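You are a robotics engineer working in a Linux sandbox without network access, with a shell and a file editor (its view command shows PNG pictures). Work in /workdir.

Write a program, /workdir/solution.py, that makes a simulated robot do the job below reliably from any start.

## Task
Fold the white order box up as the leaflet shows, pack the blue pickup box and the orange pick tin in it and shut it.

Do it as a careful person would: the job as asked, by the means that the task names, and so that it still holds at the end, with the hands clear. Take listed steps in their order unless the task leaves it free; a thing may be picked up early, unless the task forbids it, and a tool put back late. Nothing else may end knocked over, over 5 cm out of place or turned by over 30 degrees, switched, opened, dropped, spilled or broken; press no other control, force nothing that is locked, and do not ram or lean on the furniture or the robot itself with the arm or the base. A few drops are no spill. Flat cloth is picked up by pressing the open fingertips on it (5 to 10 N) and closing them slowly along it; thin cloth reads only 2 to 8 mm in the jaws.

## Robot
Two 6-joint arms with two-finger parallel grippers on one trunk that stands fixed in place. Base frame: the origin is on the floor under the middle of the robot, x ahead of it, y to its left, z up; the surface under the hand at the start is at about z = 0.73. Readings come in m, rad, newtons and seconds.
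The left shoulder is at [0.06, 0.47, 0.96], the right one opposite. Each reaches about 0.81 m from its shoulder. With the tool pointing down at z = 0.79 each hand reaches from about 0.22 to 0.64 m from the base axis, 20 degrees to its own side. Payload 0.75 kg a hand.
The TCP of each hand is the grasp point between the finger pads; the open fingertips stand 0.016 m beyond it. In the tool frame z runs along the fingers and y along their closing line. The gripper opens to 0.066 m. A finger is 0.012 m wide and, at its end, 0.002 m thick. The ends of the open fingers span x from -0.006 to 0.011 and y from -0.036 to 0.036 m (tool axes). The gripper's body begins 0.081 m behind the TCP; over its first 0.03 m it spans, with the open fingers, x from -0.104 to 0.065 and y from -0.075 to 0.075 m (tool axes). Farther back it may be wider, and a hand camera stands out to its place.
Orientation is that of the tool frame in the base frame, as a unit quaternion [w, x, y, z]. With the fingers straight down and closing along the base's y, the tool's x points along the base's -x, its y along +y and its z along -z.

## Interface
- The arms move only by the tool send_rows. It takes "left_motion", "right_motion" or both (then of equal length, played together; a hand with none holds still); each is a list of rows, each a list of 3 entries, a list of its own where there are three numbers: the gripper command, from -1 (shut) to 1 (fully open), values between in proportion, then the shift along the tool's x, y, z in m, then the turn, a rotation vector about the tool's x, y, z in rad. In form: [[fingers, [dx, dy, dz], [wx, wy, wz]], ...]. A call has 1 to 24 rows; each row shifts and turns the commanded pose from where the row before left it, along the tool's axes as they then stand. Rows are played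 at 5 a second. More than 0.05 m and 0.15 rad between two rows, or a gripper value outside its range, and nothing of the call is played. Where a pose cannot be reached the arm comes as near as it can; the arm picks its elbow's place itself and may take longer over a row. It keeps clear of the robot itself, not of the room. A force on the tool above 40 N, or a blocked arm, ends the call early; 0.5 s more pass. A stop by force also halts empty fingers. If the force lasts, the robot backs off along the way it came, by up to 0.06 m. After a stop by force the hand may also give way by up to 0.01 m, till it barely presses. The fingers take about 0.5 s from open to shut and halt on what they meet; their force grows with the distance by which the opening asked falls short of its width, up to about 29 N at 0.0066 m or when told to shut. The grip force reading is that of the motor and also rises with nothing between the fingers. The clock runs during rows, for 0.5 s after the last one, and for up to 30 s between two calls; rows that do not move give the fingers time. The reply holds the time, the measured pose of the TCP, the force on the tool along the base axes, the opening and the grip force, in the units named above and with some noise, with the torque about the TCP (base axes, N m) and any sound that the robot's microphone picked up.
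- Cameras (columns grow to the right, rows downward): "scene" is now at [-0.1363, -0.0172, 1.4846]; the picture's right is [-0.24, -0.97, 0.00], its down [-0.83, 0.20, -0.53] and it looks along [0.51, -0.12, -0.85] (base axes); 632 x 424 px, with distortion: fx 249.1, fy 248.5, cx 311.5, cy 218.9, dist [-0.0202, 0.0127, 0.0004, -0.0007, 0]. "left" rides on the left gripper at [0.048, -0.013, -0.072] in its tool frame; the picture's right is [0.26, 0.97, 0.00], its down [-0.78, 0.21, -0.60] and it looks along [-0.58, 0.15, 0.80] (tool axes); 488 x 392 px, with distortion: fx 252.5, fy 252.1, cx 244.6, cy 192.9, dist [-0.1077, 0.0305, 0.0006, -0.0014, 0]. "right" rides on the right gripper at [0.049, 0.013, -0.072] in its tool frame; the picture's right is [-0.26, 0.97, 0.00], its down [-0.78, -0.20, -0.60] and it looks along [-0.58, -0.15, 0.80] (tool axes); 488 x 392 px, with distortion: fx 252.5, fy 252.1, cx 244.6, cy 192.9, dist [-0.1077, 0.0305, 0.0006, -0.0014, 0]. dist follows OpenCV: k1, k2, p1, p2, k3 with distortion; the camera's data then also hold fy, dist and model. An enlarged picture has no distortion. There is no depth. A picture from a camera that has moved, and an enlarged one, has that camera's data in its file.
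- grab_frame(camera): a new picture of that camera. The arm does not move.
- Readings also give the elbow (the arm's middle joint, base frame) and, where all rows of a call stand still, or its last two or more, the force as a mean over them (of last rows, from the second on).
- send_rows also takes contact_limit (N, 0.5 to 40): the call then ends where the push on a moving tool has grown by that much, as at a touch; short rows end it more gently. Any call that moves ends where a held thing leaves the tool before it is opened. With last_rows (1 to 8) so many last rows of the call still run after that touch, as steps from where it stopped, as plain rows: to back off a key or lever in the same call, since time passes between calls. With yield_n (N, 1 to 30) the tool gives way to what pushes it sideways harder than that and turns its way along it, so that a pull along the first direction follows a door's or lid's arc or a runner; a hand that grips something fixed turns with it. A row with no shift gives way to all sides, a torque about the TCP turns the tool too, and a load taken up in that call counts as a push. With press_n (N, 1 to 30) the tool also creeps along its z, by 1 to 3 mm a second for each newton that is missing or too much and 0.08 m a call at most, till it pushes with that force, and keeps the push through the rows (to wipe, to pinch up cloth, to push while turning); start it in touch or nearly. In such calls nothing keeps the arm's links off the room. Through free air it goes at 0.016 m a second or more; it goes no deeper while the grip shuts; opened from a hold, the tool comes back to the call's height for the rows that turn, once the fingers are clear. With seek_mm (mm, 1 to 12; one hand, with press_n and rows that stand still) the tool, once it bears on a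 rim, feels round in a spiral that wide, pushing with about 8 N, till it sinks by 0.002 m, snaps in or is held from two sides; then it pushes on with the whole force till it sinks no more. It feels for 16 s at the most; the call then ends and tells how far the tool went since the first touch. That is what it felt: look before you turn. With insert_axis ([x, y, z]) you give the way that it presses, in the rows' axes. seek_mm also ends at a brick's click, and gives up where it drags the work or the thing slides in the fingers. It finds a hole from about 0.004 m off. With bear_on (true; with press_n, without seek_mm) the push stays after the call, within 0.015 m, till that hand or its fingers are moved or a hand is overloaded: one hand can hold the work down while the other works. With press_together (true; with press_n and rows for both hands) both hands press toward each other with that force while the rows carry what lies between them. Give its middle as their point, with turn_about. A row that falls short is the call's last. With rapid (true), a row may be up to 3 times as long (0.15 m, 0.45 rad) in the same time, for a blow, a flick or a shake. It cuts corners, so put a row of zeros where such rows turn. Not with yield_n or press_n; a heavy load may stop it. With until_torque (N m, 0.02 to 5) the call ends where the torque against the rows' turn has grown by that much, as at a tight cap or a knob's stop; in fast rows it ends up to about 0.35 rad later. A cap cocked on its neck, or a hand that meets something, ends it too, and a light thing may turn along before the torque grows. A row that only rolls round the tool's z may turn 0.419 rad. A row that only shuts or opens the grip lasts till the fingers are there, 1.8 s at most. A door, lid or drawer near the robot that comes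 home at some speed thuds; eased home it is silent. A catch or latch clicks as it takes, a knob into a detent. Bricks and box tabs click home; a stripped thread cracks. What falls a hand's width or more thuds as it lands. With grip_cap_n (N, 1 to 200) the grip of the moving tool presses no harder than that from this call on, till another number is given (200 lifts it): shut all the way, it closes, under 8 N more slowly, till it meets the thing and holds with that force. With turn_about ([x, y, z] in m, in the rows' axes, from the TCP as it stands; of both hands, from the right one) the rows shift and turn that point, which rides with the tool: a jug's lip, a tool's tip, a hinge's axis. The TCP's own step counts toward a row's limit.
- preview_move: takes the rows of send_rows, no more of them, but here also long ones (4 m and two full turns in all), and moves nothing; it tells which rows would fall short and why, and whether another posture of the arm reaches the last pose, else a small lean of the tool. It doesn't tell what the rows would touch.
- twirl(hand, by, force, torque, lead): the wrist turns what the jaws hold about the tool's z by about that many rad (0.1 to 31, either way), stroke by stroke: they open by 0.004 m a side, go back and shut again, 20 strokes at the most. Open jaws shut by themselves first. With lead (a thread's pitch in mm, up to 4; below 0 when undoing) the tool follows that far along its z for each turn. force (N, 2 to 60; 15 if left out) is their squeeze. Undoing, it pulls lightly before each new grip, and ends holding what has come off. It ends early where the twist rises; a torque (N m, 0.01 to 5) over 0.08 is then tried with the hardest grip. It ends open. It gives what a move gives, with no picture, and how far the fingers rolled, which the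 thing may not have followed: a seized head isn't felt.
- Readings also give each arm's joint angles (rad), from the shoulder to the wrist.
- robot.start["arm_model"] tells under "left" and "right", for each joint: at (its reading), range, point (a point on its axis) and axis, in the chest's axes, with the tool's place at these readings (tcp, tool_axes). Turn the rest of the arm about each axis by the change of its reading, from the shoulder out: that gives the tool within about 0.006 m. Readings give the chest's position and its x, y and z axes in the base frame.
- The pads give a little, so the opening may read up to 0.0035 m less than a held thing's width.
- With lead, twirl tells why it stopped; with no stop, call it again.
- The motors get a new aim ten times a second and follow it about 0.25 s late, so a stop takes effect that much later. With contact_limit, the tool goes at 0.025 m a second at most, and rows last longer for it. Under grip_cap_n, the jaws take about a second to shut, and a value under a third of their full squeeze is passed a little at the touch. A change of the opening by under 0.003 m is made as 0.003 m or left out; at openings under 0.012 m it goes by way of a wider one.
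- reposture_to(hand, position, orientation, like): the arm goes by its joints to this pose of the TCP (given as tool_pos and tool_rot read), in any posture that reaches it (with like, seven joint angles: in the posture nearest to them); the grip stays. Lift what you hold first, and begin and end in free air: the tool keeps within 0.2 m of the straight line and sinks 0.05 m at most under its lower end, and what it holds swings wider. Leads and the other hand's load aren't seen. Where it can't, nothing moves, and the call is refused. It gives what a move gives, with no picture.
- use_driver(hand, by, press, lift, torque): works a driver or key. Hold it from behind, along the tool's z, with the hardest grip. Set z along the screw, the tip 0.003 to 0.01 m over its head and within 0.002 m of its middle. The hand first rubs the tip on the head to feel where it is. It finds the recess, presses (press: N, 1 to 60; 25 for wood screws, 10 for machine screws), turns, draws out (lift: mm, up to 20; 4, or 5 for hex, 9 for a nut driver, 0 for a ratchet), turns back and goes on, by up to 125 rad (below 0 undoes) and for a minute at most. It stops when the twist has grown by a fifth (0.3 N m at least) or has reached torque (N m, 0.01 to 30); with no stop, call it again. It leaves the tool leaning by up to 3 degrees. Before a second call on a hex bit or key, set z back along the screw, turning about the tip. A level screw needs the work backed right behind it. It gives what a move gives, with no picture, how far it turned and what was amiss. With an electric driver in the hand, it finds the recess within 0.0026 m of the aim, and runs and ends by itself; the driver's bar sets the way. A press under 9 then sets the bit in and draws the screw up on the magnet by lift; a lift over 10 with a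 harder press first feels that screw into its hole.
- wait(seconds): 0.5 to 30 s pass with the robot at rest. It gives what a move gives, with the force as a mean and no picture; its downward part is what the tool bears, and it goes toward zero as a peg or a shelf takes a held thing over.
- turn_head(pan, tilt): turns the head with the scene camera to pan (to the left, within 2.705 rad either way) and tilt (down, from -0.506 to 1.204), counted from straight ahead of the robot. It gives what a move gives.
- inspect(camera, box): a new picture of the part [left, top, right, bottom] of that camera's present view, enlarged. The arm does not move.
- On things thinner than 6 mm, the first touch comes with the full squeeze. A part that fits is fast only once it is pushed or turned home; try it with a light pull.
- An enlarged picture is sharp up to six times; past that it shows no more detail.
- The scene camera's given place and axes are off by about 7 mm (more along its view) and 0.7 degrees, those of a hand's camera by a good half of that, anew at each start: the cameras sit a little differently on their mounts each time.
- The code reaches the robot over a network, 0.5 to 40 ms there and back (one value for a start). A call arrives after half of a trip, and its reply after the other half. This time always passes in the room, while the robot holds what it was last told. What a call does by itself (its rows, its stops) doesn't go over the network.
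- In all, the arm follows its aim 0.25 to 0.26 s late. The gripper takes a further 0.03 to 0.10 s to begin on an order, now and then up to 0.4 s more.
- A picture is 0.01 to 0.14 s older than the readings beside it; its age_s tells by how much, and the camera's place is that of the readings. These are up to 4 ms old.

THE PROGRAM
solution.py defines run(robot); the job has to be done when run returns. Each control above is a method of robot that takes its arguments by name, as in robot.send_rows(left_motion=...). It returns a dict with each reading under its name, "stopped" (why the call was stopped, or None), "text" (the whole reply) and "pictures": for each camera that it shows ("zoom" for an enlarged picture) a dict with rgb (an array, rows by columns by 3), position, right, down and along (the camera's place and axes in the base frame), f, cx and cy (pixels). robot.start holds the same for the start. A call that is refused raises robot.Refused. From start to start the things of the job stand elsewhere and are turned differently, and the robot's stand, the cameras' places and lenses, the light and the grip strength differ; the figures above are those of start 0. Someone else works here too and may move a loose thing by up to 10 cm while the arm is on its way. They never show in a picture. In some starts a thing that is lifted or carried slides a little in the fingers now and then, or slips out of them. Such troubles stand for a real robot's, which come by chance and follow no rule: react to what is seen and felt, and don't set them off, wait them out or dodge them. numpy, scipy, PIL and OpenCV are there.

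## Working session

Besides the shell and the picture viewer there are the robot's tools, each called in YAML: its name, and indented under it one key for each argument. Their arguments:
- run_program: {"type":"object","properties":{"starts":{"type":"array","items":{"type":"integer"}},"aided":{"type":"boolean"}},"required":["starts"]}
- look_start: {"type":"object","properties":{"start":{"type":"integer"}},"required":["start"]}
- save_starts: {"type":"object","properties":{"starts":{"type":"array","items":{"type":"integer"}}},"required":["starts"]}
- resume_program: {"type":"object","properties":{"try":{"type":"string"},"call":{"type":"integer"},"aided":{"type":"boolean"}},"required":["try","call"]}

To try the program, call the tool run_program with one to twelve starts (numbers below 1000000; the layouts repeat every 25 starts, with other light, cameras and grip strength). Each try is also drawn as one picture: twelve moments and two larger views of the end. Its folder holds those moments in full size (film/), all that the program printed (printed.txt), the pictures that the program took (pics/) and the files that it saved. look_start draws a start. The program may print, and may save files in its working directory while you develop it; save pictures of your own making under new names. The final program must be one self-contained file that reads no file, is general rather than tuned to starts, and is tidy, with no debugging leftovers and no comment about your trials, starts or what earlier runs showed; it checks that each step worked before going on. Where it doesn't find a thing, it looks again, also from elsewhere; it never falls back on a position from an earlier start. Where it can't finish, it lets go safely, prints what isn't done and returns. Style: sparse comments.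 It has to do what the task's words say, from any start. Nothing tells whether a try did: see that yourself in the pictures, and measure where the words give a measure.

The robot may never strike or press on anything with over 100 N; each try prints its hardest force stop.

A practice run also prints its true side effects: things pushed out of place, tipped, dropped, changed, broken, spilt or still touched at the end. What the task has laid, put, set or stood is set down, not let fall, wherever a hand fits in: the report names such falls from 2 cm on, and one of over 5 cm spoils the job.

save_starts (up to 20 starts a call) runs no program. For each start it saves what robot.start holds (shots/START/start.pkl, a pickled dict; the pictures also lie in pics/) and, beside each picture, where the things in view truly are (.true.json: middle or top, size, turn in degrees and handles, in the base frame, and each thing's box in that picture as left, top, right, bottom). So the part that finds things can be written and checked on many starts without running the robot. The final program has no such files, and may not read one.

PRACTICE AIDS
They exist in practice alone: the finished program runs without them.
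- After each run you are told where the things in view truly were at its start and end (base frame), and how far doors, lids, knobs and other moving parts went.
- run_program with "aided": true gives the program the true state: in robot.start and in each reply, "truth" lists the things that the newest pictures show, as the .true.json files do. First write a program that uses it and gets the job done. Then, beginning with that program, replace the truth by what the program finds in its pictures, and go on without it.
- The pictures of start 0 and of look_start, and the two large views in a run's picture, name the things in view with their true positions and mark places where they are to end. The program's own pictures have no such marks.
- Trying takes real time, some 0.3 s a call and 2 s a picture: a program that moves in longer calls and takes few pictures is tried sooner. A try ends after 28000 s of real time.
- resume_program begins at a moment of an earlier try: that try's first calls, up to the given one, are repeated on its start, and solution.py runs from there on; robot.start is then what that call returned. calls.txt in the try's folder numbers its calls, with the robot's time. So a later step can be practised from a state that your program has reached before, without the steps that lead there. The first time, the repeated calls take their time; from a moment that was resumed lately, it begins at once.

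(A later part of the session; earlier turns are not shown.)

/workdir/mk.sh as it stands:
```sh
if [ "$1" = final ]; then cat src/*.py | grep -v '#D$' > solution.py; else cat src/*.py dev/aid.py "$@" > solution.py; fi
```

```bash
cd /workdir && cat src/e_tray.py src/g_job.py
```

```text
SIDE = {-1: 'left', 1: 'right'}
END = {-1: 'front', 1: 'back'}


def moment(angle, rest):
    """What a crease of 190 mm takes to hold at this angle (N mm)."""
    return 230 * np.clip((angle - rest) / (rest * 2 / 3 + 13.5), 0, 1)


class Crease:
    """A crease that lies on the table, and a hand set to it that leans toward its shoulder."""

    def __init__(self, box, name, arm, along, lean):
        _, (u, v), out, _ = PANELS[name]
        self.name, self.lean, self.width = name, lean, 50.3
        self.n = box.B @ np.array([*out, 0.0])
        self.a = np.cross(Z, self.n)
        self.flip = np.sign(self.a @ (arm.shoulder - box.at(u, v)))
        self.a *= self.flip
        self.o = box.at(u, v) + self.a * along * MM

    def tip(self, out, z, w, push=(0, 0), tilt=12, lean=None):
        """The outer fingertip so far outside the crease and above the table; a tilt raises the inner one."""
        lean = self.lean if lean is None else lean
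        across = cos(tilt) * self.n - sin(tilt) * Z
        back = cos(lean) * (cos(tilt) * Z + sin(tilt) * self.n) + sin(lean) * self.a
        p = self.o + (self.n * out + Z * (z + 5 * sin(lean))) * MM - across * w / 2
        return Pose(p, frame(-back, self.flip * across), w, push[0] * self.n + push[1] * Z, self.flip * Y * w / 2)

    def bend(self, angle, depth, w, rest, squeeze=0.0):
        """The finger holds the flap at this angle, its tip so far past the flap's edge."""
        along, normal = np.array([cos(angle), sin(angle)]), np.array([-sin(angle), cos(angle)])
        slope = min(17, 90 - angle)
        tip = self.width * along - HALF * normal + [0, HALF] - depth * np.array([sin(slope), cos(slope)])
        push = moment(angle, rest) / (self.width - depth * (slope < 17)) * normal - squeeze * along
        return self.tip(tip[0], max(tip[1], 0), w, push)

    def anchor(self, arm):
        """Take the crease's place from where the fingertip has met the work."""
        self.o = self.o + arm.tip + arm.R @ arm.aim.at - arm.aim.p - arm.aim.R @ arm.aim.at

    def felt(self, arm):  #D
        d = (arm.tip + arm.R @ (self.flip * Y) * arm.opening / 2 - self.o) / MM  #D
        return np.round([d @ self.n, d[2] - 5 * sin(self.lean)]).astype(int).tolist()  #D


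class Tray(Eyes):
    """Steps 2 to 5 of the leaflet."""

    def shift(self, goal, spots):
        """Slide the box to the goal under two fingers."""
        ways = {}
        for arm, choice in zip(self.arms, spots):
            tracks = [[arm.finger(b.at(u, v, 3)) for b in self.box.stages(goal, 4)] for u, v in choice if v > -98 or self.box.angles['front wall'] < 5]
            ways[arm] = max(tracks, key=lambda way: min(arm.room(way), 0.3))
        self.move({arm: arm.route(way[0].up(0.015), TABLE + 0.1) for arm, way in ways.items()}, free=True)
        self.move({arm: [way[0], way[0].but(F=-10 * Z)] + [p.but(F=3 * unit(way[-1].p - way[-2].p) - 10 * Z) for p in way[1:] + way[-1:] * 2]
                   + [way[-1].but(F=-6 * Z), way[-1], way[-1].up(0.015)] for arm, way in ways.items()}, step=0.012)
        self.move({arm: [way[-1].up(0.08)] for arm, way in ways.items()})
        self.box = Box(goal.c, goal.yaw, self.box.angles)

    def hold(self, arm, p, press=17, lean=22, out=None):
        """The pose in which shut fingers press on a point."""
        pose = arm.finger(p, lean, out).but(F=-press * Z)
        return max((pose.but(R=pose.R @ rotv(Z * roll * DEG)) for roll in (0, 30, -30, 60, -60)), key=lambda pose: min(arm.room([pose]), 0.9))

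    def against(self, arm, way, other, hold):
        """Move one hand while the other holds the work against its push."""
        self.move({arm: way, other: [hold.but(F=hold.F - 0.6 * p.F * [1, 1, 0]) for p in way]})

    def engage(self, arm, c, w, other, hold, push):
        """Pin the blank with one hand; slide a fingertip of the other along the table to the flap's edge."""
        rest = self.box.angles[c.name]
        edge, away = c.width * (cos(rest) - 0.3 * sin(rest)), c.width + 10
        self.move({arm: arm.route(c.tip(away, 30, w), TABLE + 0.09), other: other.route(hold.up(0.03), TABLE + 0.09)}, free=True)
        self.move({arm: [c.tip(away, 12, w)], other: [hold.up(0.012)]}, free=True, step=0.008)
        self.move({arm: [c.tip(away, 0, w), c.tip(away, 0, w, (0, -5))], other: [hold.up(0), hold]}, step=0.005)
        self.against(arm, [c.tip(edge + 5, 0, w, (-3, -4)), c.tip(edge, 0, w, (-6, -4)), c.tip(edge, 0, w, (-push, -4))], other, hold)
        self.say('engaged', round(edge), c.felt(arm))  #D
        c.anchor(arm)
        return edge

    def hands(self, s):
        """The hand that folds this side, and the one that holds."""
        return (self.left, self.right) if s > 0 else (self.right, self.left)

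    def pry(self, s):
        """Break in the crease of one side: that side is pinned, and the blank is lifted by its other edge."""
        arm, other = self.hands(-s)
        c, hold, w = Crease(self.box, SIDE[-s] + ' side', arm, 0, 22), self.hold(other, self.box.at(120 * s, 0, 3)), 0.05
        push = 10 if self.box.angles[c.name] < 4 else 6
        span = 183 + self.engage(arm, c, w, other, hold, push)
        need = 270 / span

        def lift(t):
            return c.tip(span * cos(t) - 183, span * sin(t), w, (-push * cos(t) - need * sin(t), need * cos(t) - push * sin(t)))
        self.against(arm, [lift(t) for t in (1.5, 4, 7, 11, 16, 21, 26, 31, 36, 37)], other, hold)
        self.say('pried', SIDE[s] + ' side')  #D
        self.against(arm, [lift(t) for t in (30, 22, 14, 8, 4)] + [c.tip(c.width, 15, w), c.tip(c.width + 15, 15, w)], other, hold)
        self.move({arm: [arm.aim.up(0.06)], other: [hold.up(0), hold.up(0.08)]})

    def sweep(self, s, top=142):
        """Fold a side in, far enough over for it to spring back upright."""
        arm, other = self.hands(s)
        c, w, rest = Crease(self.box, SIDE[s] + ' side', arm, 20, 30), 0.036, self.box.angles[SIDE[s] + ' side']
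        hold = self.hold(other, self.box.at(-40 * s, 60 * other.side, 3), 17, 28, -other.side * self.box.B @ Y)
        if rest < 16:
            self.engage(arm, c, w, other, hold, 7)
        else:
            outside = c.tip(c.width * cos(rest) + 12, max(c.width * sin(rest) - 15, 3), w)
            self.move({arm: arm.route(outside.up(0.04), TABLE + 0.09), other: other.route(hold.up(0.012), TABLE + 0.09)}, free=True)
            self.move({arm: [outside], other: [hold.up(0), hold]}, step=0.012)
        squeeze = 8 * (rest < 45)
        for pair in np.reshape(np.r_[rest + 6, rest + 14, np.linspace(rest + 24, top, 11), top], (-1, 2)):
            self.against(arm, [c.bend(t, min(15, c.width * sin(rest) + 0.3 * (t - rest)), w, rest, squeeze * cos(min(1.2 * t, 90))) for t in pair], other, hold)
            arm.lean_in()
        self.say('swept', c.name)  #D
        self.relax()
        self.against(arm, [c.bend(t, 15, w, 75) for t in np.linspace(top - 10, 68, 5)] + [c.tip(26, 70, w)], other, hold)
        self.move({arm: [arm.aim.up(0.02)], other: [hold.up(0), hold.up(0.09)]})

    def round_ear(self, s, e, lean, top=162):
        """One finger takes an ear round by its free end, then the jaws pinch it toward its side."""
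        def pose(angle, push=1.3):
            late = np.clip(angle / 90, 0, 1)
            r = (56 - 0.33 * lean) * (1 - late) + 38 * late
            w = min(60, 2 * r * sin(angle) - 8) if angle > 90 else np.clip(1.2 * angle, 0, 60)
            p = self.box.at(s * (99.5 - r * sin(angle) + w / 2), -1.8 + e * (93.2 + r * cos(angle)), 27)
            R = frame([0, -e * sin(lean), -cos(lean)], X * e)
            return Pose(p, self.box.B @ R, w * MM, self.box.B @ [-s * cos(angle), -e * sin(angle), 0] * push * (angle < 140))
        return ([pose(-36, 0)] + [pose(t) for t in (-10, 5, 20, 35, 50, 50, 65, 80, 95, 110, 125, 140, 152, top, top, top, top)]
                + [pose(t, 0) for t in (140, 115, 90, 65)])

    def ear(self, s, e):
        """Fold in an ear at the back (e = 1) or the front. For a side's first ear the holding finger backs that side."""
        arm, other = self.hands(e)
        u, v, lean = (69 * s, -56, 41) if e > 0 else (8, 62, 32)
        hold = other.finger(self.box.at(u, v, 3), lean, self.box.B @ Y * e).but(F=-15 * Z)
        way = max((self.round_ear(s, e, lean) for lean in (30, 20, 10, 38, 45)), key=lambda way: min(arm.room(way), 0.3))
        self.move({arm: arm.route(way[0].up(0.045), TABLE + 0.09), other: other.route(hold.up(0.055), TABLE + 0.09)}, free=True)
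        self.go(other, hold.up(0.012), free=True, step=0.015)
        self.move({arm: way[:1], other: [hold.up(0), hold]}, step=0.015)
        self.go(arm, *way[1:7])
        self.say('half', f'{SIDE[s]} {END[e]} ear', SIDE[s] + ' side', round(e * (arm.tip - arm.aim.p) @ self.box.B @ Y / MM))  #D
        if e * (arm.tip - arm.aim.p) @ self.box.B @ Y > 0.012:
            self.go(arm, *[pose.but(p=pose.p + self.box.B @ [0, 0.025 * e, 0], F=0 * Z) for pose in (arm.aim, way[2], way[0])])
            raise Failed('an ear jammed')
        self.go(arm, *way[7:-4])
        self.say('round', f'{SIDE[s]} {END[e]} ear')  #D
        self.go(arm, *way[-4:], way[-1].up(0.06))
        self.go(other, hold.up(0), hold.up(0.09))

    def astride(self, s, v):
        """Shut jaws at the foot of a side wall, leaning so that they hold it upright."""
        return Pose(self.box.at(s * 92.5, v, 9), self.box.B @ frame([s * sin(9), -sin(30), -cos(30)], X), 0.0)

    def wide(self, take, s, w):
        """The same, with the jaws so far open round the leaning wall."""
        return take.but(p=take.p + w * (self.box.B @ X * s * 0.4 * cos(self.box.angles[SIDE[s] + ' side']) + Z / 8), w=w)

    def pinch(self, arm, take, s):
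        self.go(arm, *[self.wide(take, s, w) for w in (0.056, 0.056, 0.04, 0.02, 0, 0, 0)], grip_cap_n=14, step=0.02)
        if not 0.001 < self.grip(arm, take, 14) < 0.006:
            raise Failed(f'a side wall was not gripped (jaws at {arm.opening:.4f})')

    def unpinch(self, arm, take):
        self.go(arm, take, *[take.but(w=w).up(h) for w, h in ((0, 0), (0.012, 0.001), (0.014, 0.002), (0.02, 0.012), (0.034, 0.025))],
                take.but(w=0.04).up(0.08), step=0.02)

    def tip_tray(self):
        """Break in the front crease: the front wall is pinned and the tray is tipped by its near side, pinched upright."""
        box, arm, other = self.box, self.left, self.right
        hold = self.hold(other, box.at(0, -120, 3), 17, 34, box.B @ Y)
        take, hinge = self.astride(-1, 28), box.at(0, -98.3, HALF)

        def tipped(angle):
            Q = rotv(box.B @ X * angle * DEG)
            return Pose(hinge + Q @ (take.p - hinge), Q @ take.R, 0.0, Q @ Z * 2.2 * (angle > 0))
        self.move({arm: arm.route(self.wide(take, -1, 0.056).up(0.06), TABLE + 0.09), other: other.route(hold.up(0.012), TABLE + 0.09)}, free=True)
        self.go(other, hold.up(0), hold)
        self.pinch(arm, take, -1)
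        self.go(arm, *[tipped(t) for t in np.linspace(5, 40, 8)], tipped(40))
        self.say('tipped', 'left side', 'front wall')  #D
        self.go(arm, *[tipped(t).but(F=0 * Z) for t in (34, 27, 20, 15)])
        self.go(other, hold.up(0), hold.up(0.07), other.finger(box.at(0, -300, 150), 30))
        self.go(arm, *[tipped(t).but(F=0 * Z) for t in (10, 5, 0, 0)])

    def roll(self):
        """Stand the front wall up and roll its inner wall over the ears, till its tabs click into the floor."""
        arm, other, near, flat = self.right, self.left, self.astride(-1, 28), self.box.angles['front wall'] < 8
        if flat:
            self.tip_tray()
        else:
            self.travel(other, self.wide(near, -1, 0.056).up(0.06), TABLE + 0.09)
            self.pinch(other, near, -1)
        self.go(other, near.up(-0.003).but(F=-15 * Z))
        box = self.look({'left side': 90, 'front wall': 14 if flat else self.box.angles['front wall']})
        if box.angles['front wall'] < 6:
            raise Failed('the front crease was not broken in')
        c, far = Crease(box, 'front wall', arm, 25, 20), self.astride(1, 15)
        names = 'front wall', 'wall top', 'inner wall'  #D

        def lead(out, z, tilt, w, push=(0, 0)):
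            """The leading fingertip at this place; the other trails it."""
            pose = c.tip(out + w * cos(tilt), z - w * sin(tilt), w * MM, push, tilt, 22 * (1 - tilt / 45))
            return pose.but(at=-pose.at)

        def under(angle, r):
            return lead(r * cos(angle), r * sin(angle) + HALF, 45, 0, (-2.8 * sin(angle), 2.8 * cos(angle)))

        def over(angle, r, tilt, w):
            return lead(-3 - 4 * min(angle / 135, 1) - r * sin(angle) + 2 * cos(angle), 53 + r * cos(angle) + 2 * sin(angle), tilt, w,
                        (-7 * max(cos(angle), 0), -7 * sin(angle)))

        def vice(w, tilt):
            return lead(0, 0, tilt, w).but(p=lead(-max(w, 10) / 2 + 2, 3, 0, 0).p)
        rest, hold = box.angles['front wall'], other.aim
        if box.angles['wall top'] + box.angles['inner wall'] < 35:
            end, low = 106 * cos(rest), max(104 * sin(rest) - 11, 7)
            self.travel(arm, lead(end + 13, low + 9, 45, 0), TABLE + 0.09)
            self.against(arm, [lead(end + out, low, 45, 0) for out in (13, 2, -9)], other, hold)
            self.against(arm, [under(t, r) for t, r in ((rest + 4, 93), (rest + 12, 89), *zip(np.linspace(rest + 24, 90, 5), np.linspace(84, 79, 5)))], other, hold)
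            way = [over(10, 28, 45, 20), over(25, 28, 45, 42), over(40, 28, 45, 56), over(55, 28, 42, 58)]
        else:
            self.travel(arm, lead(25, 78, 50, 66), TABLE + 0.1)
            way = [lead(out, z, tilt, 66, (-3, 0)) for out, z, tilt in ((8, 76, 50), (-10, 77, 49), (-25, 77, 47), (-35, 73, 43))]
        self.against(arm, way + [over(76, 28, 33, 56)], other, hold)
        self.say('over', *names)  #D
        self.unpinch(other, hold.up(0.003))
        self.travel(other, self.wide(far, 1, 0.056).up(0.063))
        self.pinch(other, far, 1)
        self.go(other, far.up(-0.003).but(F=-8 * Z))
        self.go(arm, over(85, 29, 28, 52), over(92, 30, 24, 49), over(105, 33, 17, 46), over(120, 36, 9, 42))
        self.go(arm, over(135, 40, 0, 40), over(146, 47, -4, 36), over(152, 53, -5, 33), *[lead(-29, 3, -5, 33)] * 2, grip_cap_n=200)
        self.say('down', *names, 'left front ear', 'right front ear')  #D
        self.go(arm, *[vice(w, tilt) for w, tilt in ((26, -5), (20, -3), (14, -1), (7, 1), (0, 3), (0, 5), (0, 5))])
        for _ in range(4):
            if arm.opening > 0.0105:
                self.go(arm, *[vice(0, tilt) for tilt in (0, -5, -5, 0, 6, 6)])
        self.say('vice', *names)  #D
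        self.unpinch(other, far)
        self.go(arm, *[vice(0, 0)] * 3, grip_cap_n=10)
        for attempt, inward in enumerate((4, 2, 6, 0, 4)):
            if self.clicks:
                break
            top = box.at(70, (arm.tip - box.c) @ box.B @ Y / MM + inward, 52)
            press = other.finger(top, 35, box.B @ [-sin(12), -cos(12), 0]).but(F=-(18 + 3 * attempt) * box.B @ [0, 0.3, 1])
            self.travel(other, press.up(0.018), TABLE + (0.07 if attempt else 0.085))
            self.go(other, press.up(0), step=0.007)
            self.against(other, [press.up(0).toward(press, t) for t in (0.2, 0.4, 0.6, 0.8, 1, 1)], arm, vice(0, 0))
            self.say('press', self.clicks, 'wall top', np.round(box.B.T @ (other.tip - arm.tip) / MM).tolist())  #D
            self.release(arm, vice(0, 0), 0.014)
            self.say('loose', 'wall top')  #D
            self.grip(arm, vice(0, 0), 10)
            self.go(other, press.up(0), press.up(0.018))
        self.go(other, other.aim.but(p=box.at(50, 10, 105)))
        self.release(arm, vice(0, 0), 0.026)
        self.go(arm, arm.aim.up(0.07))


ROLLED = {'front wall': 89.5, 'wall top': 81, 'inner wall': 98, 'left side': 88.6, 'right side': 88.6,
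          'left front ear': 89.6, 'right front ear': 89.6}
# Where the box has to lie for both hands to reach their work, the slack in that, and how it is brought there.
FOR_SIDES = Box((0.435, 0.12), 12 * DEG), (9, 15, 3.5), Tray.shift, ([(0, 290), (0, 230), (30, 170), (40, 120)], [(0, -170), (-40, -170), (0, -125)])
FOR_TRAY = Box((0.392, 0.11), -3 * DEG), (9, 15, 3.5), Tray.shift, ([(0, 290), (0, 200)], [(0, -175), (0, -20)])
FOR_LID = Box((0.402, 0.1), -4 * DEG), (16, 22, 6), Lid.drag
FOR_WINGS = Box((0.328, 0.01), -89 * DEG), (13, 13, 4.5), Lid.drag
FOR_SHUTTING = Box((0.372, 0.04), -5 * DEG), (22, 20, 8), Lid.drag


class Job(Lid):
    def grasp(self, item, place):
        """The poses to take an item and to set it down that suit the arm best."""
        arm, grips = self.right, []
        for lean, flip, again in itertools.product((0, 10, -10, 20, -20, 30, -30), (0, 180), (90, 270)):
            hand = frame([sin(lean), 0, -cos(lean)], Y)
            take = Pose(place[:3] + Z * (0.005 + 0.005 * abs(sin(lean))), rotv(Z * (place[3] + flip * DEG)) @ hand)
            put = Pose(self.box.at(*item.spot, 3) + Z * (take.p - place[:3]), self.box.B @ rotv(Z * again * DEG) @ hand, 0.0)
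            way = [take.up(0.08).toward(put.up(0.08), t) for t in np.linspace(0, 1, 8)]
            swing = np.linalg.norm(logr(take.R.T @ put.R))
            grips.append((min(arm.room([take, *way, put]), 0.4) - 0.002 * abs(lean) - 0.03 * swing, take, put))
        return max(grips, key=lambda grip: grip[0])[1:]

    def pack(self, item, place):
        arm, views, (take, _) = self.right, [], self.grasp(item, place)
        for aside in ((0.04, 0, 0), (0.06, 0.04, -0.01), (0.03, -0.045, -0.02)):
            self.travel(arm, take.but(p=take.p + take.R @ aside).up(0.07))
            views.append(self.shoot(arm))
            seen = item.find(views + [self.zoom(place[None, :3], 0.12)], place[:2], 0.05) if len(views) > 1 else None
            self.keep('goods', (list(views), item.name, seen))  #D
            if seen is not None:
                break
        else:
            raise Failed(f'the {item.name} is not where it was seen')
        self.spotted(item, place, seen)  #D
        take, put = self.grasp(item, seen)
        self.travel(arm, take.up(0.04), TABLE + 0.07)
        self.go(arm, take, free=True, step=0.015)
        if arm.tip[2] - take.p[2] > 0.008:
            self.go(arm, take.up(0.04))
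            raise Failed(f'the fingers came down on the {item.name}')
        if abs(self.grip(arm, take, 12) - item.size[1]) > 0.006:
            raise Failed(f'the {item.name} was not gripped')
        print('held', end=' ', flush=True)  #D
        way = [take.but(w=0).toward(put, t) for t in np.linspace(0, 1, 12)]
        apart = [np.abs(self.box.B.T @ (pose.p - self.box.c))[:2].max() for pose in way]
        self.go(arm, *[pose.up(TABLE + np.interp(d, (0.17, 0.21), (0.075, 0.05)) - pose.p[2]) for pose, d in zip(way, apart)], put.up(0.025), free=True)
        if abs(arm.opening - item.size[1]) > 0.006:
            raise Failed(f'the {item.name} slipped from the fingers')
        print('over', end=' ', flush=True)  #D
        self.go(arm, put.up(-0.003), put.up(-0.003), step=0.006)
        self.release(arm, put, min(item.size[1] + 0.016, JAWS))
        print('put', end=' ', flush=True)  #D
        self.go(arm, arm.aim.up(0.09))

    def clear(self):
        """Let go of everything and lift the hands."""
        self.relax()
        here = {arm: Pose(arm.tip, arm.R, min(JAWS, arm.opening + 0.016)) for arm in self.arms if not arm.parked()}
        for ways in ({arm: [pose] * 5 for arm, pose in here.items()},
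                     {arm: [pose.back(0.03).up(0.01), pose.back(0.04).up(0.06)] for arm, pose in here.items() if pose.p[2] < 1.0}):
            with contextlib.suppress(Failed, self.robot.Refused):
                self.move(ways, grip_cap_n=200, anyway=True)
        for arm in here:
            pose = arm.tcp(arm.q - arm.offset)
            with contextlib.suppress(self.robot.Refused):
                self.take(self.robot.reposture_to(hand=arm.name, position=pose.p.tolist(), orientation=np.roll(Rot.from_matrix(pose.R).as_quat(), 1).tolist()))
                arm.settle(arm.aim.w)
                arm.command = pose

    def attempt(self, step, *more):
        """Do a step, take the hands aside, and tell whether it ran to its end."""
        try:
            step(*more)
        except (Failed, self.robot.Refused) as trouble:
            print('Step broken off:', str(trouble)[:160])
            self.trace(trouble)  #D
            self.clear()
            return False
        else:
            return True
        finally:
            self.park()

    def bring(self, goal, slack, step, *more):
        """Have the box at the goal, within the slack (mm, mm, degrees)."""
        for ease in (1, 1, 1, 1.25, 1.5, 2):
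            if (np.abs(np.r_[(self.box.c - goal.c)[:2] / MM, (self.box.yaw - goal.yaw) / DEG]) / slack < ease).all():
                return
            self.attempt(step, self, goal, *more)
            self.look_lid() if self.fixed else self.look()
        raise Failed('the box could not be brought into reach')

    def until(self, wanted, place, step, *more):
        """Do a step till its creases are seen to stand as wanted: the least and the usual angle of each."""
        for _ in range(4):
            self.bring(*place)
            self.attempt(step, *more)
            self.look({**{name: self.box.angles[name] for name in ('back wall', 'lid') if self.fixed}, **{name: usual for name, (_, usual) in wanted.items()}})
            if all(self.box.angles[name] >= least for name, (least, _) in wanted.items()):
                return
        raise Failed('not folded: ' + ', '.join(wanted))

    def survey(self):
        self.park()
        for _ in range(4):
            self.box = self.find_blank()
            if self.attempt(self.bring, *FOR_SIDES) and self.attempt(self.calibrate):
                return self.look()
        raise Failed('the cameras could not be calibrated')

    def make_sides(self):
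        for step, angles in ((self.pry, (4.5, 8)), (self.sweep, (66, 70))):
            for s in (1, -1):
                self.until({SIDE[s] + ' side': angles}, FOR_SIDES, step, s)

    def make_ears(self):
        for e, s in itertools.product((1, -1), repeat=2):
            self.until({f'{SIDE[s]} {END[e]} ear': (78, 88)}, FOR_TRAY, self.ear, s, e)

    def make_front(self):
        self.clicks = 0
        for _ in range(4):
            self.bring(*FOR_TRAY)
            self.attempt(self.roll)
            if self.clicks:
                self.box, self.fixed = self.box.but(ROLLED), (*ROLLED, 'left back ear', 'right back ear')
                return self.look()
            self.look(ROLLED)
        raise Failed('the tabs of the front wall did not click in')

    def make_lid(self):
        self.until({'back wall': (30, 44), 'lid': (35, 52)}, FOR_LID, self.raise_lid, FOR_WINGS[0])

    def make_wings(self):
        self.until({'left lid wing': (82, 96)}, FOR_WINGS, self.fold_wing, -1)
        self.until({'left lid wing': (84, 101), 'right lid wing': (84, 96)}, FOR_WINGS, self.fold_wing, 1)

    def make_flap(self):
        def fold_and_carry():
            self.fold_flap()
            self.carry(FOR_SHUTTING[0])
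        self.until({'lid flap': (42, 57)}, FOR_WINGS, fold_and_carry)
        self.bring(*FOR_SHUTTING)

    def spare(self, item, place):
        """How far an item keeps within that part of the tray which wings and flap don't need (mm)."""
        points = place[:3] + (CUBE * item.size / 2) @ rotv(Z * place[3]).T
        u, v, _ = ((points - self.box.c) @ self.box.B / MM).T
        return min(74 - np.abs(u).max(), v.min() + 78, 85 - v.max())

    def fill(self):
        packed = []
        for item in GOODS:
            set_down = False
            for left in range(5, -1, -1):
                place = self.find(item, packed)
                self.park()
                self.look_lid()
                off, spare = np.linalg.norm((place[:3] - self.box.at(*item.spot))[:2]), self.spare(item, place)
                if (set_down and off < 0.022 and spare > 0) or (left < 3 and spare > -16):
                    break
                if not left:
                    raise Failed(f'the {item.name} is not in its place')
                set_down = self.attempt(self.pack, item, place)
            packed.append(place)

    def close(self):
        for _ in range(4):
            if self.box.angles['back wall'] + self.box.angles['lid'] < 140:
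                self.bring(*FOR_SHUTTING)
            self.attempt(self.shut)
            angles = self.look({'back wall': 88, 'lid': 93, 'lid flap': 86}).angles
            if angles['back wall'] > 80 and angles['back wall'] + angles['lid'] > 178:
                return
        raise Failed('the lid stands open')


def run(robot):
    job = Job(robot)
    stages = [('finding the box', job.survey), ('sides', job.make_sides), ('ears', job.make_ears), ('front wall', job.make_front),
              ('back wall', job.make_lid), ('wings', job.make_wings), ('flap', job.make_flap), ('packing', job.fill), ('shutting', job.close)]
    for done, (_, stage) in enumerate(stages):
        try:
            if job.begin(stage): continue  #D
            stage()
        except (Failed, robot.Refused) as trouble:
            job.trace(trouble)  #D
            job.clear()
            print(f'Not done: {", ".join(name for name, _ in stages[done:])} ({str(trouble)[:200]})')
            job.save()  #D
            return
        except Exception: job.save(); raise  #D
    job.save()  #D
```

```bash
cd /workdir && sh mk.sh final && python -m py_compile solution.py && wc solution.py && cat src/a_arm.py src/b_box.py
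```

```text
 1488 10698 81290 solution.py
"""Fold the order box, pack it and shut it.

Card springs back, so each crease is folded well past its final angle. The hand cameras calibrate the arms and the
scene camera on the flat blank; from then on a model of the box is fitted to the scene camera's pictures.
"""
import contextlib
import copy
import itertools
import re

import cv2
import numpy as np
from scipy.spatial.transform import Rotation as Rot

X, Y, Z = np.eye(3)
DEG, MM = np.pi / 180, 0.001
TABLE = 0.73
JAWS = 0.066
TIP = np.array([0.003, 0, 0.016])
UPPER, FORE, HAND, CRANK = 0.3058, 0.3, np.array([0.003, 0, 0.216]), 0.196
FLANGE = np.array([[0, 0, 1.0], [0, 1, 0], [-1, 0, 0]])
LOW = np.array([-3.05, -1.81, 0.04, -3.05, -1.83, -3.05])
HIGH = np.array([3.05, 1.22, 3.10, 3.05, 2.19, 3.05])
STIFFNESS = np.array([77, 210, 190, 38, 60, 15])
EFFORT = np.array([3, 3, 3, 0.8, 1.2, 0.3])
# Corners of the hand's rail, camera, mount and wrist, from the fingertips.
HULL = np.array([[x, y, z] for xs, y0, zs in (((-25, 19), 75, (-97, -124)), ((45, 62), 22, (-86, -108)),
                                              ((-53, -107), 30, (-121, -156)), ((-38, 32), 35, (-216, -250)))
                 for x in xs for y in (-y0, y0) for z in zs]) * MM


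class Failed(Exception):
    pass


def sin(degrees):
    return np.sin(degrees * DEG)


def cos(degrees):
    return np.cos(degrees * DEG)


def unit(v):
    return np.asarray(v, float) / np.linalg.norm(v)


def rotv(v):
    return cv2.Rodrigues(np.asarray(v, float))[0]


def logr(R):
    return Rot.from_matrix(R).as_rotvec()


def frame(z, y):
    z = unit(z)
    y = unit(y - np.dot(y, z) * z)
    return np.column_stack([np.cross(y, z), y, z])


class Pose:
    """Point between the fingertips, tool axes, jaw opening, and the push wanted at a point of the tool."""

    def __init__(self, p, R, w=JAWS, F=(0, 0, 0), at=(0, 0, 0)):
        self.p, self.R, self.w = np.array(p, float), R, w
        self.F, self.at = np.array(F, float), np.array(at, float)

    def but(self, **changes):
        return Pose(**{**vars(self), **changes})

    def up(self, height):
        return self.but(p=self.p + height * Z, F=(0, 0, 0))

    def back(self, way):
        return self.but(p=self.p - way * self.R[:, 2], F=(0, 0, 0))

    def toward(self, other, t):
        def mix(a, b):
            return a + (b - a) * t
        return Pose(mix(self.p, other.p), self.R @ rotv(logr(self.R.T @ other.R) * t), mix(self.w, other.w),
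                    mix(self.F, other.F), mix(self.at, other.at))


class Arm:
    def __init__(self, name, start):
        self.name = name
        self.side = 1 if name == 'left' else -1
        self.shoulder = np.array([0.06, 0.47 * self.side, 0.96])
        self.trim = np.array([0, -0.004, -0.001, 0.007, -0.002, -0.003])
        self.q, self.offset = np.zeros((2, 6))
        self.home = Pose([0.3, 0.1 + 0.38 * self.side, 0.94], frame([0, -self.side * sin(20), -cos(20)], self.side * X))
        self.read(start)
        self.settle(self.opening)

    def read(self, reply):
        R = Rot.from_quat(np.roll(reply[self.name + '_tool_rot'], -1)).as_matrix()
        q = self.ik(reply[self.name + '_tool_pos'] + R @ TIP, R)[0] + self.offset
        self.went, self.q = np.clip((q - self.q) / 0.006, -1, 1), q
        self.tip, self.R = self.fk(q)[:2]
        self.opening, self.squeeze = reply[self.name + '_opening'], reply[self.name + '_grasp_force']

    def settle(self, w):
        """The commanded pose is the measured one."""
        self.aim, self.command = Pose(self.tip, self.R, w), self.tcp(self.q - self.offset)
        self.target = self.easy = self.q
        self.band, self.slack, self.run, self.load, self.bias = np.zeros((5, 6))

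    def correct(self, change):
        """The joints truly stand so much farther than was thought."""
        self.offset, self.q, self.target = self.offset + change, self.q + change, self.target + change
        self.tip, self.R = self.fk(self.q)[:2]
        self.aim = Pose(*self.fk(self.target)[:2], self.aim.w)

    def chain(self, q):
        R, p, axes, points = np.eye(3), self.shoulder, [], []
        links = (0 * X, UPPER * (X * np.sin(CRANK) + Z * np.cos(CRANK)), 0 * X, FORE * X, 0 * X, FLANGE @ HAND)
        for axis, angle, link in zip((Z, Y, Y, X, Y, X), q - [0, 0, np.pi / 2, 0, 0, 0], links):
            axes.append(R @ axis)
            points.append(p)
            R = R @ rotv(axis * angle)
            p = p + R @ link
        return p, R @ FLANGE, np.array(axes), np.array(points)

    def fk(self, q):
        p, R, axes, points = self.chain(q)
        return p, R, np.vstack([np.cross(axes, p - points).T, axes.T])

    def tcp(self, q):
        p, R = self.chain(q)[:2]
        return Pose(p - R @ TIP, R)

    def ik(self, p, R):
        d = p - R @ HAND - self.shoulder
        reach = np.linalg.norm(d)
        far = np.clip(reach, 0.05, UPPER + FORE - 1e-4)
        yaw, rise = np.arctan2(d[1], d[0]), np.arcsin(d[2] / reach)
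        upper, fore = (np.arccos((a * a + far * far - b * b) / (2 * a * far)) for a, b in ((UPPER, FORE), (FORE, UPPER)))
        shoulder, slope = np.pi / 2 - rise - upper - CRANK, fore - rise
        M = (rotv(Z * yaw) @ rotv(Y * slope)).T @ R @ FLANGE.T
        return np.array([yaw, shoulder, slope + np.pi / 2 - shoulder, np.arctan2(M[1, 0], -M[2, 0]),
                         np.arccos(np.clip(M[0, 0], -1, 1)), np.arctan2(M[0, 1], M[0, 2])]), reach

    def room(self, poses):
        """How comfortably the arm gets through these poses: under 0 it doesn't, 1 is ample."""
        worst, before = 1.0, None
        for pose in poses:
            q, reach = self.ik(pose.p, pose.R)
            q, hull = q - self.offset, pose.p + HULL @ pose.R.T
            plate = np.maximum(hull[:, 0] - 0.205, hull[:, 2] - 0.84).min()
            jump = before is not None and np.abs(q - before).max() > 2.5
            worst = min(worst, (0.592 - reach) / 0.05, (reach - 0.17) / 0.05, (np.minimum(q - LOW, HIGH - q).min() - 0.05) / 0.3,
                        (q[4] - 0.25) / 0.4, plate / 0.02, -1 if jump else 1)
            before = q
        return worst

    def row(self, pose):
        """One row to the pose, with what the soft joints need on top for their friction and for the push."""
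        q, reach = self.ik(pose.p, pose.R)
        far = reach - 0.45
        band = np.array([4.2, 11 + 28 * far, 5.2, 1.5, 1.5, 2]) / 1000
        sag = np.array([0, -55 * far, 44 * far + 220 * far ** 2, 0, 0, 0]) / 1000
        load = self.fk(q)[2].T @ np.r_[pose.F, np.cross(pose.R @ pose.at, pose.F)] / STIFFNESS
        self.slack = np.clip(self.slack + (q - self.target + load - self.load) / 0.002, -1, 1)
        self.run = np.where(self.run * (q - self.target) < 0, 0, self.run) + q - self.target
        self.target, self.load, self.aim, self.band = q, load, pose, band
        self.easy = q + band * self.slack + load + self.bias
        was, goal = self.command, self.tcp(np.clip(self.easy + sag + self.trim - self.offset, LOW, HIGH))
        shift, turn = was.R.T @ (goal.p - was.p), logr(was.R.T @ goal.R)
        share = 1 / max(1, np.linalg.norm(shift) / 0.049, np.linalg.norm(turn) / 0.148)
        self.command = was.toward(goal, share)
        return [float(np.clip(2 * pose.w / JAWS - 1, -1, 1)), (shift * share).tolist(), (turn * share).tolist()]

    def push(self):
        """The force that the tool puts on the work, from how far the joints are held back; smooth joints count most."""
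        J = self.fk(self.q)[2]
        J = J[:3] + np.cross(J[3:].T, self.R @ self.aim.at).T
        doubt = STIFFNESS * (0.004 + self.band * (1 - np.abs(self.went)))
        return np.linalg.lstsq(J.T / doubt[:, None], STIFFNESS * (self.easy - self.q - self.band * self.went) / doubt, rcond=None)[0]

    def learn(self):
        moved = np.abs(self.run) > 0.012
        change = 0.6 * (moved | (np.arange(6) > 2)) * np.clip(self.target - self.q, -0.015, 0.015)
        self.trim, self.easy = self.trim + change, self.easy - change
        self.target = self.q

    def lean_in(self, gain=0.6, effort=EFFORT):
        """Push harder where the work holds the hand back."""
        self.bias = np.clip(self.bias + gain * (self.target - self.q), -effort / STIFFNESS, effort / STIFFNESS)

    def route(self, goal, height):
        """Over to the goal by the joints, with the fingertips at least this high."""
        ends = [e.up(max(0, height - e.p[2])) for e in (self.aim, goal)]
        qs = [self.ik(e.p, e.R)[0] for e in ends]
        count = int(max(np.abs(qs[1] - qs[0]).max() / 0.12, np.linalg.norm(ends[1].p - ends[0].p) / 0.036)) + 1
        way = []
        for t in np.linspace(0, 1, count + 1):
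            pose = Pose(*self.fk(qs[0] + (qs[1] - qs[0]) * t)[:2], ends[0].toward(ends[1], t).w)
            way.append(pose.up(max(0, height - pose.p[2])))
        return way + [goal]

    def parked(self):
        return np.linalg.norm(self.home.p - self.aim.p) < 0.003 and self.aim.w == JAWS

    def finger(self, p, least=0, out=None):
        """Shut fingers set on a point, leaning toward their shoulder as far as the reach asks."""
        out = unit((p - self.shoulder) * [1, 1, 0]) if out is None else out
        for lean in range(least, 60, 2):
            z = out * sin(lean) - Z * cos(lean)
            if np.linalg.norm(p - HAND[2] * z - self.shoulder) < 0.565:
                break
        return Pose(p + Z * 0.005 * sin(lean), frame(z, np.cross(Z, out)), 0.0)


class Motion:
    def __init__(self, robot):
        self.robot, self.clicks = robot, 0
        self.left, self.right = self.arms = [Arm(name, robot.start) for name in ('left', 'right')]

    def take(self, reply):
        for arm in self.arms:
            arm.read(reply)
        self.clicks += sum(line.count('click') for line in reply['text'].splitlines() if 'heard' in line)
        return reply

    def play(self, poses, anyway=False, **options):
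        before = [dict(vars(arm)) for arm in self.arms]
        call = {arm.name + '_motion': [arm.row(pose) for pose in way] for arm, way in poses.items()}
        text = self.robot.preview_move(**call)['text']
        if 'would fall short' in text and not anyway:
            for arm, state in zip(self.arms, before):
                vars(arm).update(state)
            raise Failed(text)
        return self.take(self.robot.send_rows(**call, **options))['stopped']

    def move(self, ways, step=0.035, turn=0.125, free=False, **options):
        """Take the hands through their poses; free says that they end in the open, where their lag can be learnt."""
        rows = {}
        for arm, way in ways.items():
            rows[arm], a = [], arm.aim
            for b in way:
                count = int(np.ceil(max(np.linalg.norm(b.p - a.p) / step, np.linalg.norm(logr(a.R.T @ b.R)) / turn,
                                        np.linalg.norm(b.F - a.F) / 4, 1) - 1e-6))
                rows[arm] += [a.toward(b, (i + 1) / count) for i in range(count)]
                a = b
        while any(rows.values()):
            count = min(24, max(map(len, rows.values())))
            poses = {arm: (way + [way[-1] if way else arm.aim] * count)[:count] for arm, way in rows.items()}
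            stop = self.play(poses, **options)
            if stop:
                count = min(count, int(re.search(r'row (\d+)', stop + ' row 1').group(1)))
                aims = {arm: poses[arm][count - 1] if arm in poses else arm.aim for arm in self.arms}
                for arm in self.arms:
                    arm.settle(aims[arm].w)
                if 'left the tool' not in stop:
                    raise Failed(stop)
                self.say('(left the tool)')  #D
                rows = {arm: [aims[arm]] + rows.get(arm, [])[count:] for arm in self.arms}
            else:
                rows = {arm: way[count:] for arm, way in rows.items()}
        if free:
            for arm in ways:
                arm.learn()

    def go(self, arm, *way, **options):
        self.move({arm: way}, **options)

    def creep(self, ways):
        """Take the hands through their poses one by one, making up for what the joints give under the load."""
        for poses in zip(*ways.values()):
            self.move({arm: [pose] for arm, pose in zip(ways, poses)})
            for arm in ways:
                arm.lean_in(0.8, 1.7 * EFFORT)

    def relax(self):
        for arm in self.arms:
            arm.bias = np.zeros(6)

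    def travel(self, arm, goal, height=TABLE + 0.085):
        self.go(arm, *arm.route(goal, height), goal, free=True)

    def grip(self, arm, pose, cap=200):
        """Shut the jaws, wait till they rest, and tell their opening."""
        for _ in range(6):
            was = arm.opening
            self.go(arm, *[pose.but(w=0)] * 4, grip_cap_n=cap)
            if was - arm.opening < 0.0005 and arm.squeeze > 4:
                break
        return arm.opening

    def release(self, arm, pose, w):
        for _ in range(3):
            self.go(arm, *[pose.but(w=w)] * 2, grip_cap_n=200)
            if arm.opening > w - 0.004:
                return
        raise Failed(f'the {arm.name} jaws did not open')

    def park(self, *arms):
        """Take hands aside, out of the scene camera's way, with their cameras toward the box."""
        self.move({arm: arm.route(arm.home, max(TABLE + 0.1, arm.aim.p[2])) for arm in arms or self.arms if not arm.parked()}, free=True)


def mirrored(half):
    return half + [(-u, v) for u, v in half[::-1]]


# name: the panel it hangs on, a point of its crease, the way out from that, its outline (mm, on the flat blank)
PANELS = {
    'floor': (None, (0, 0), (0, 1), mirrored([(91.5, -98.3), (91.5, 94.9)])),
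    'front wall': ('floor', (0, -98.3), (0, -1), mirrored([(91.5, -148.3), (91.5, -98.3)])),
    'wall top': ('front wall', (0, -148.3), (0, -1), mirrored([(90, -155.2), (90, -148.3)])),
    'inner wall': ('wall top', (0, -155.2), (0, -1), mirrored([(33, -202), (34, -205), (67, -205), (68, -202), (86, -202), (88.5, -155.2)])),
    'back wall': ('floor', (0, 94.9), (0, 1), mirrored([(91.5, 94.9), (91.5, 144.8)])),
    'lid': ('back wall', (0, 144.8), (0, 1), mirrored([(87.5, 144.8), (87.5, 328)])),
    'lid flap': ('lid', (0, 328), (0, 1), mirrored([(83, 328), (71, 370)]))}
for side, s in (('left', -1), ('right', 1)):
    for name, parent, crease, out, outline in (
            ('side', 'floor', (91.5, 0), (1, 0), [(91.5, -95), (141.8, -95), (141.8, 91.4), (91.5, 91.4)]),
            ('front ear', side + ' side', (0, -95), (0, -1), [(94, -153.5), (129.5, -153.5), (139.5, -133.5), (139.5, -95), (94, -95)]),
            ('back ear', side + ' side', (0, 91.4), (0, 1), [(94, 91.4), (139.5, 91.4), (139.5, 129), (129.5, 149), (94, 149)]),
            ('lid wing', 'lid', (87.3, 0), (1, 0), [(87.3, 151), (98, 154.5), (108, 163), (118, 178), (128.5, 197), (128.5, 305.5), (87.3, 321.5)])):
        PANELS[f'{side} {name}'] = parent, (s * crease[0], crease[1]), (s * out[0], out[1]), [(s * u, v) for u, v in outline[::s]]
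NAMES = list(PANELS)
HALF = 1.5


def fold(angles):
    """Where each panel lies in the box's frame: a turn and a shift (mm) for its points on the flat blank."""
    places = {None: (np.eye(3), HALF * Z)}
    for name, (parent, crease, out, _) in PANELS.items():
        (R, t), Q, o = places[parent], rotv(np.array([out[1], -out[0], 0]) * angles.get(name, 0) * DEG), np.array([*crease, 0])
        places[name] = R @ Q, t + R @ (o - Q @ o)
    return [np.array([places[name][k] for name in NAMES]) for k in (0, 1)]


def outline_points(step=3.5):
    """Points along the panels' outlines: the panel, the place, the way along, and whether it is a cut edge."""
    rows = []
    for i, name in enumerate(NAMES):
        corners = np.array(PANELS[name][3], float)
        for a, b in zip(corners, np.roll(corners, -1, 0)):
            count = int(np.linalg.norm(b - a) / step)
            rows += [(i, *(a + (b - a) * (k + 0.5) / count), 0, *unit(b - a), 0) for k in range(count)]
    rows = np.array(rows)
    outlines = [np.float32(panel[3]) for panel in PANELS.values()]
    cut = [all(cv2.pointPolygonTest(outline, (u + dv, v - du), False) < 0 for outline in outlines) for _, u, v, _, du, dv, _ in rows]
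    return rows[:, 0].astype(int), rows[:, 1:4], rows[:, 4:], np.array(cut)


OWNER, POINTS, ALONG, CUT = outline_points()


class Box:
    """Where the box's floor lies, and how far each crease is folded (degrees)."""

    def __init__(self, c, yaw, angles=None):
        self.c, self.yaw, self.B = np.array([c[0], c[1], TABLE]), yaw, rotv(Z * yaw)
        self.angles = {**dict.fromkeys(NAMES, 0.0), **(angles or {})}

    def at(self, u, v, z=0.0):
        return self.c + self.B @ np.array([u, v, z]) * MM

    def but(self, angles):
        return Box(self.c, self.yaw, {**self.angles, **angles})

    def bent(self, back, lid):
        return self.but({'back wall': back, 'lid': lid})

    def lid(self, u, s, n=0.0):
        """A point by the lid, and the lid's axes: across it, along it from its crease, and off its inner face."""
        back = self.angles['back wall']
        L = self.B @ rotv(X * (back + self.angles['lid']) * DEG)
        return self.at(0, 94.9 + 50 * cos(back), HALF + 50 * sin(back)) + L @ [u, s, n] * MM, L

    def stages(self, goal, count):
        return [Box(self.c + (goal.c - self.c) * t, self.yaw + (goal.yaw - self.yaw) * t, self.angles) for t in np.linspace(0, 1, count)]

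    def place(self, owner, points, folded=None):
        """Where points of the flat blank now lie; owner tells their panels."""
        R, t = folded or fold(self.angles)
        return self.c + (np.einsum('nij,nj->ni', R[owner], points) + t[owner]) @ self.B.T * MM
```

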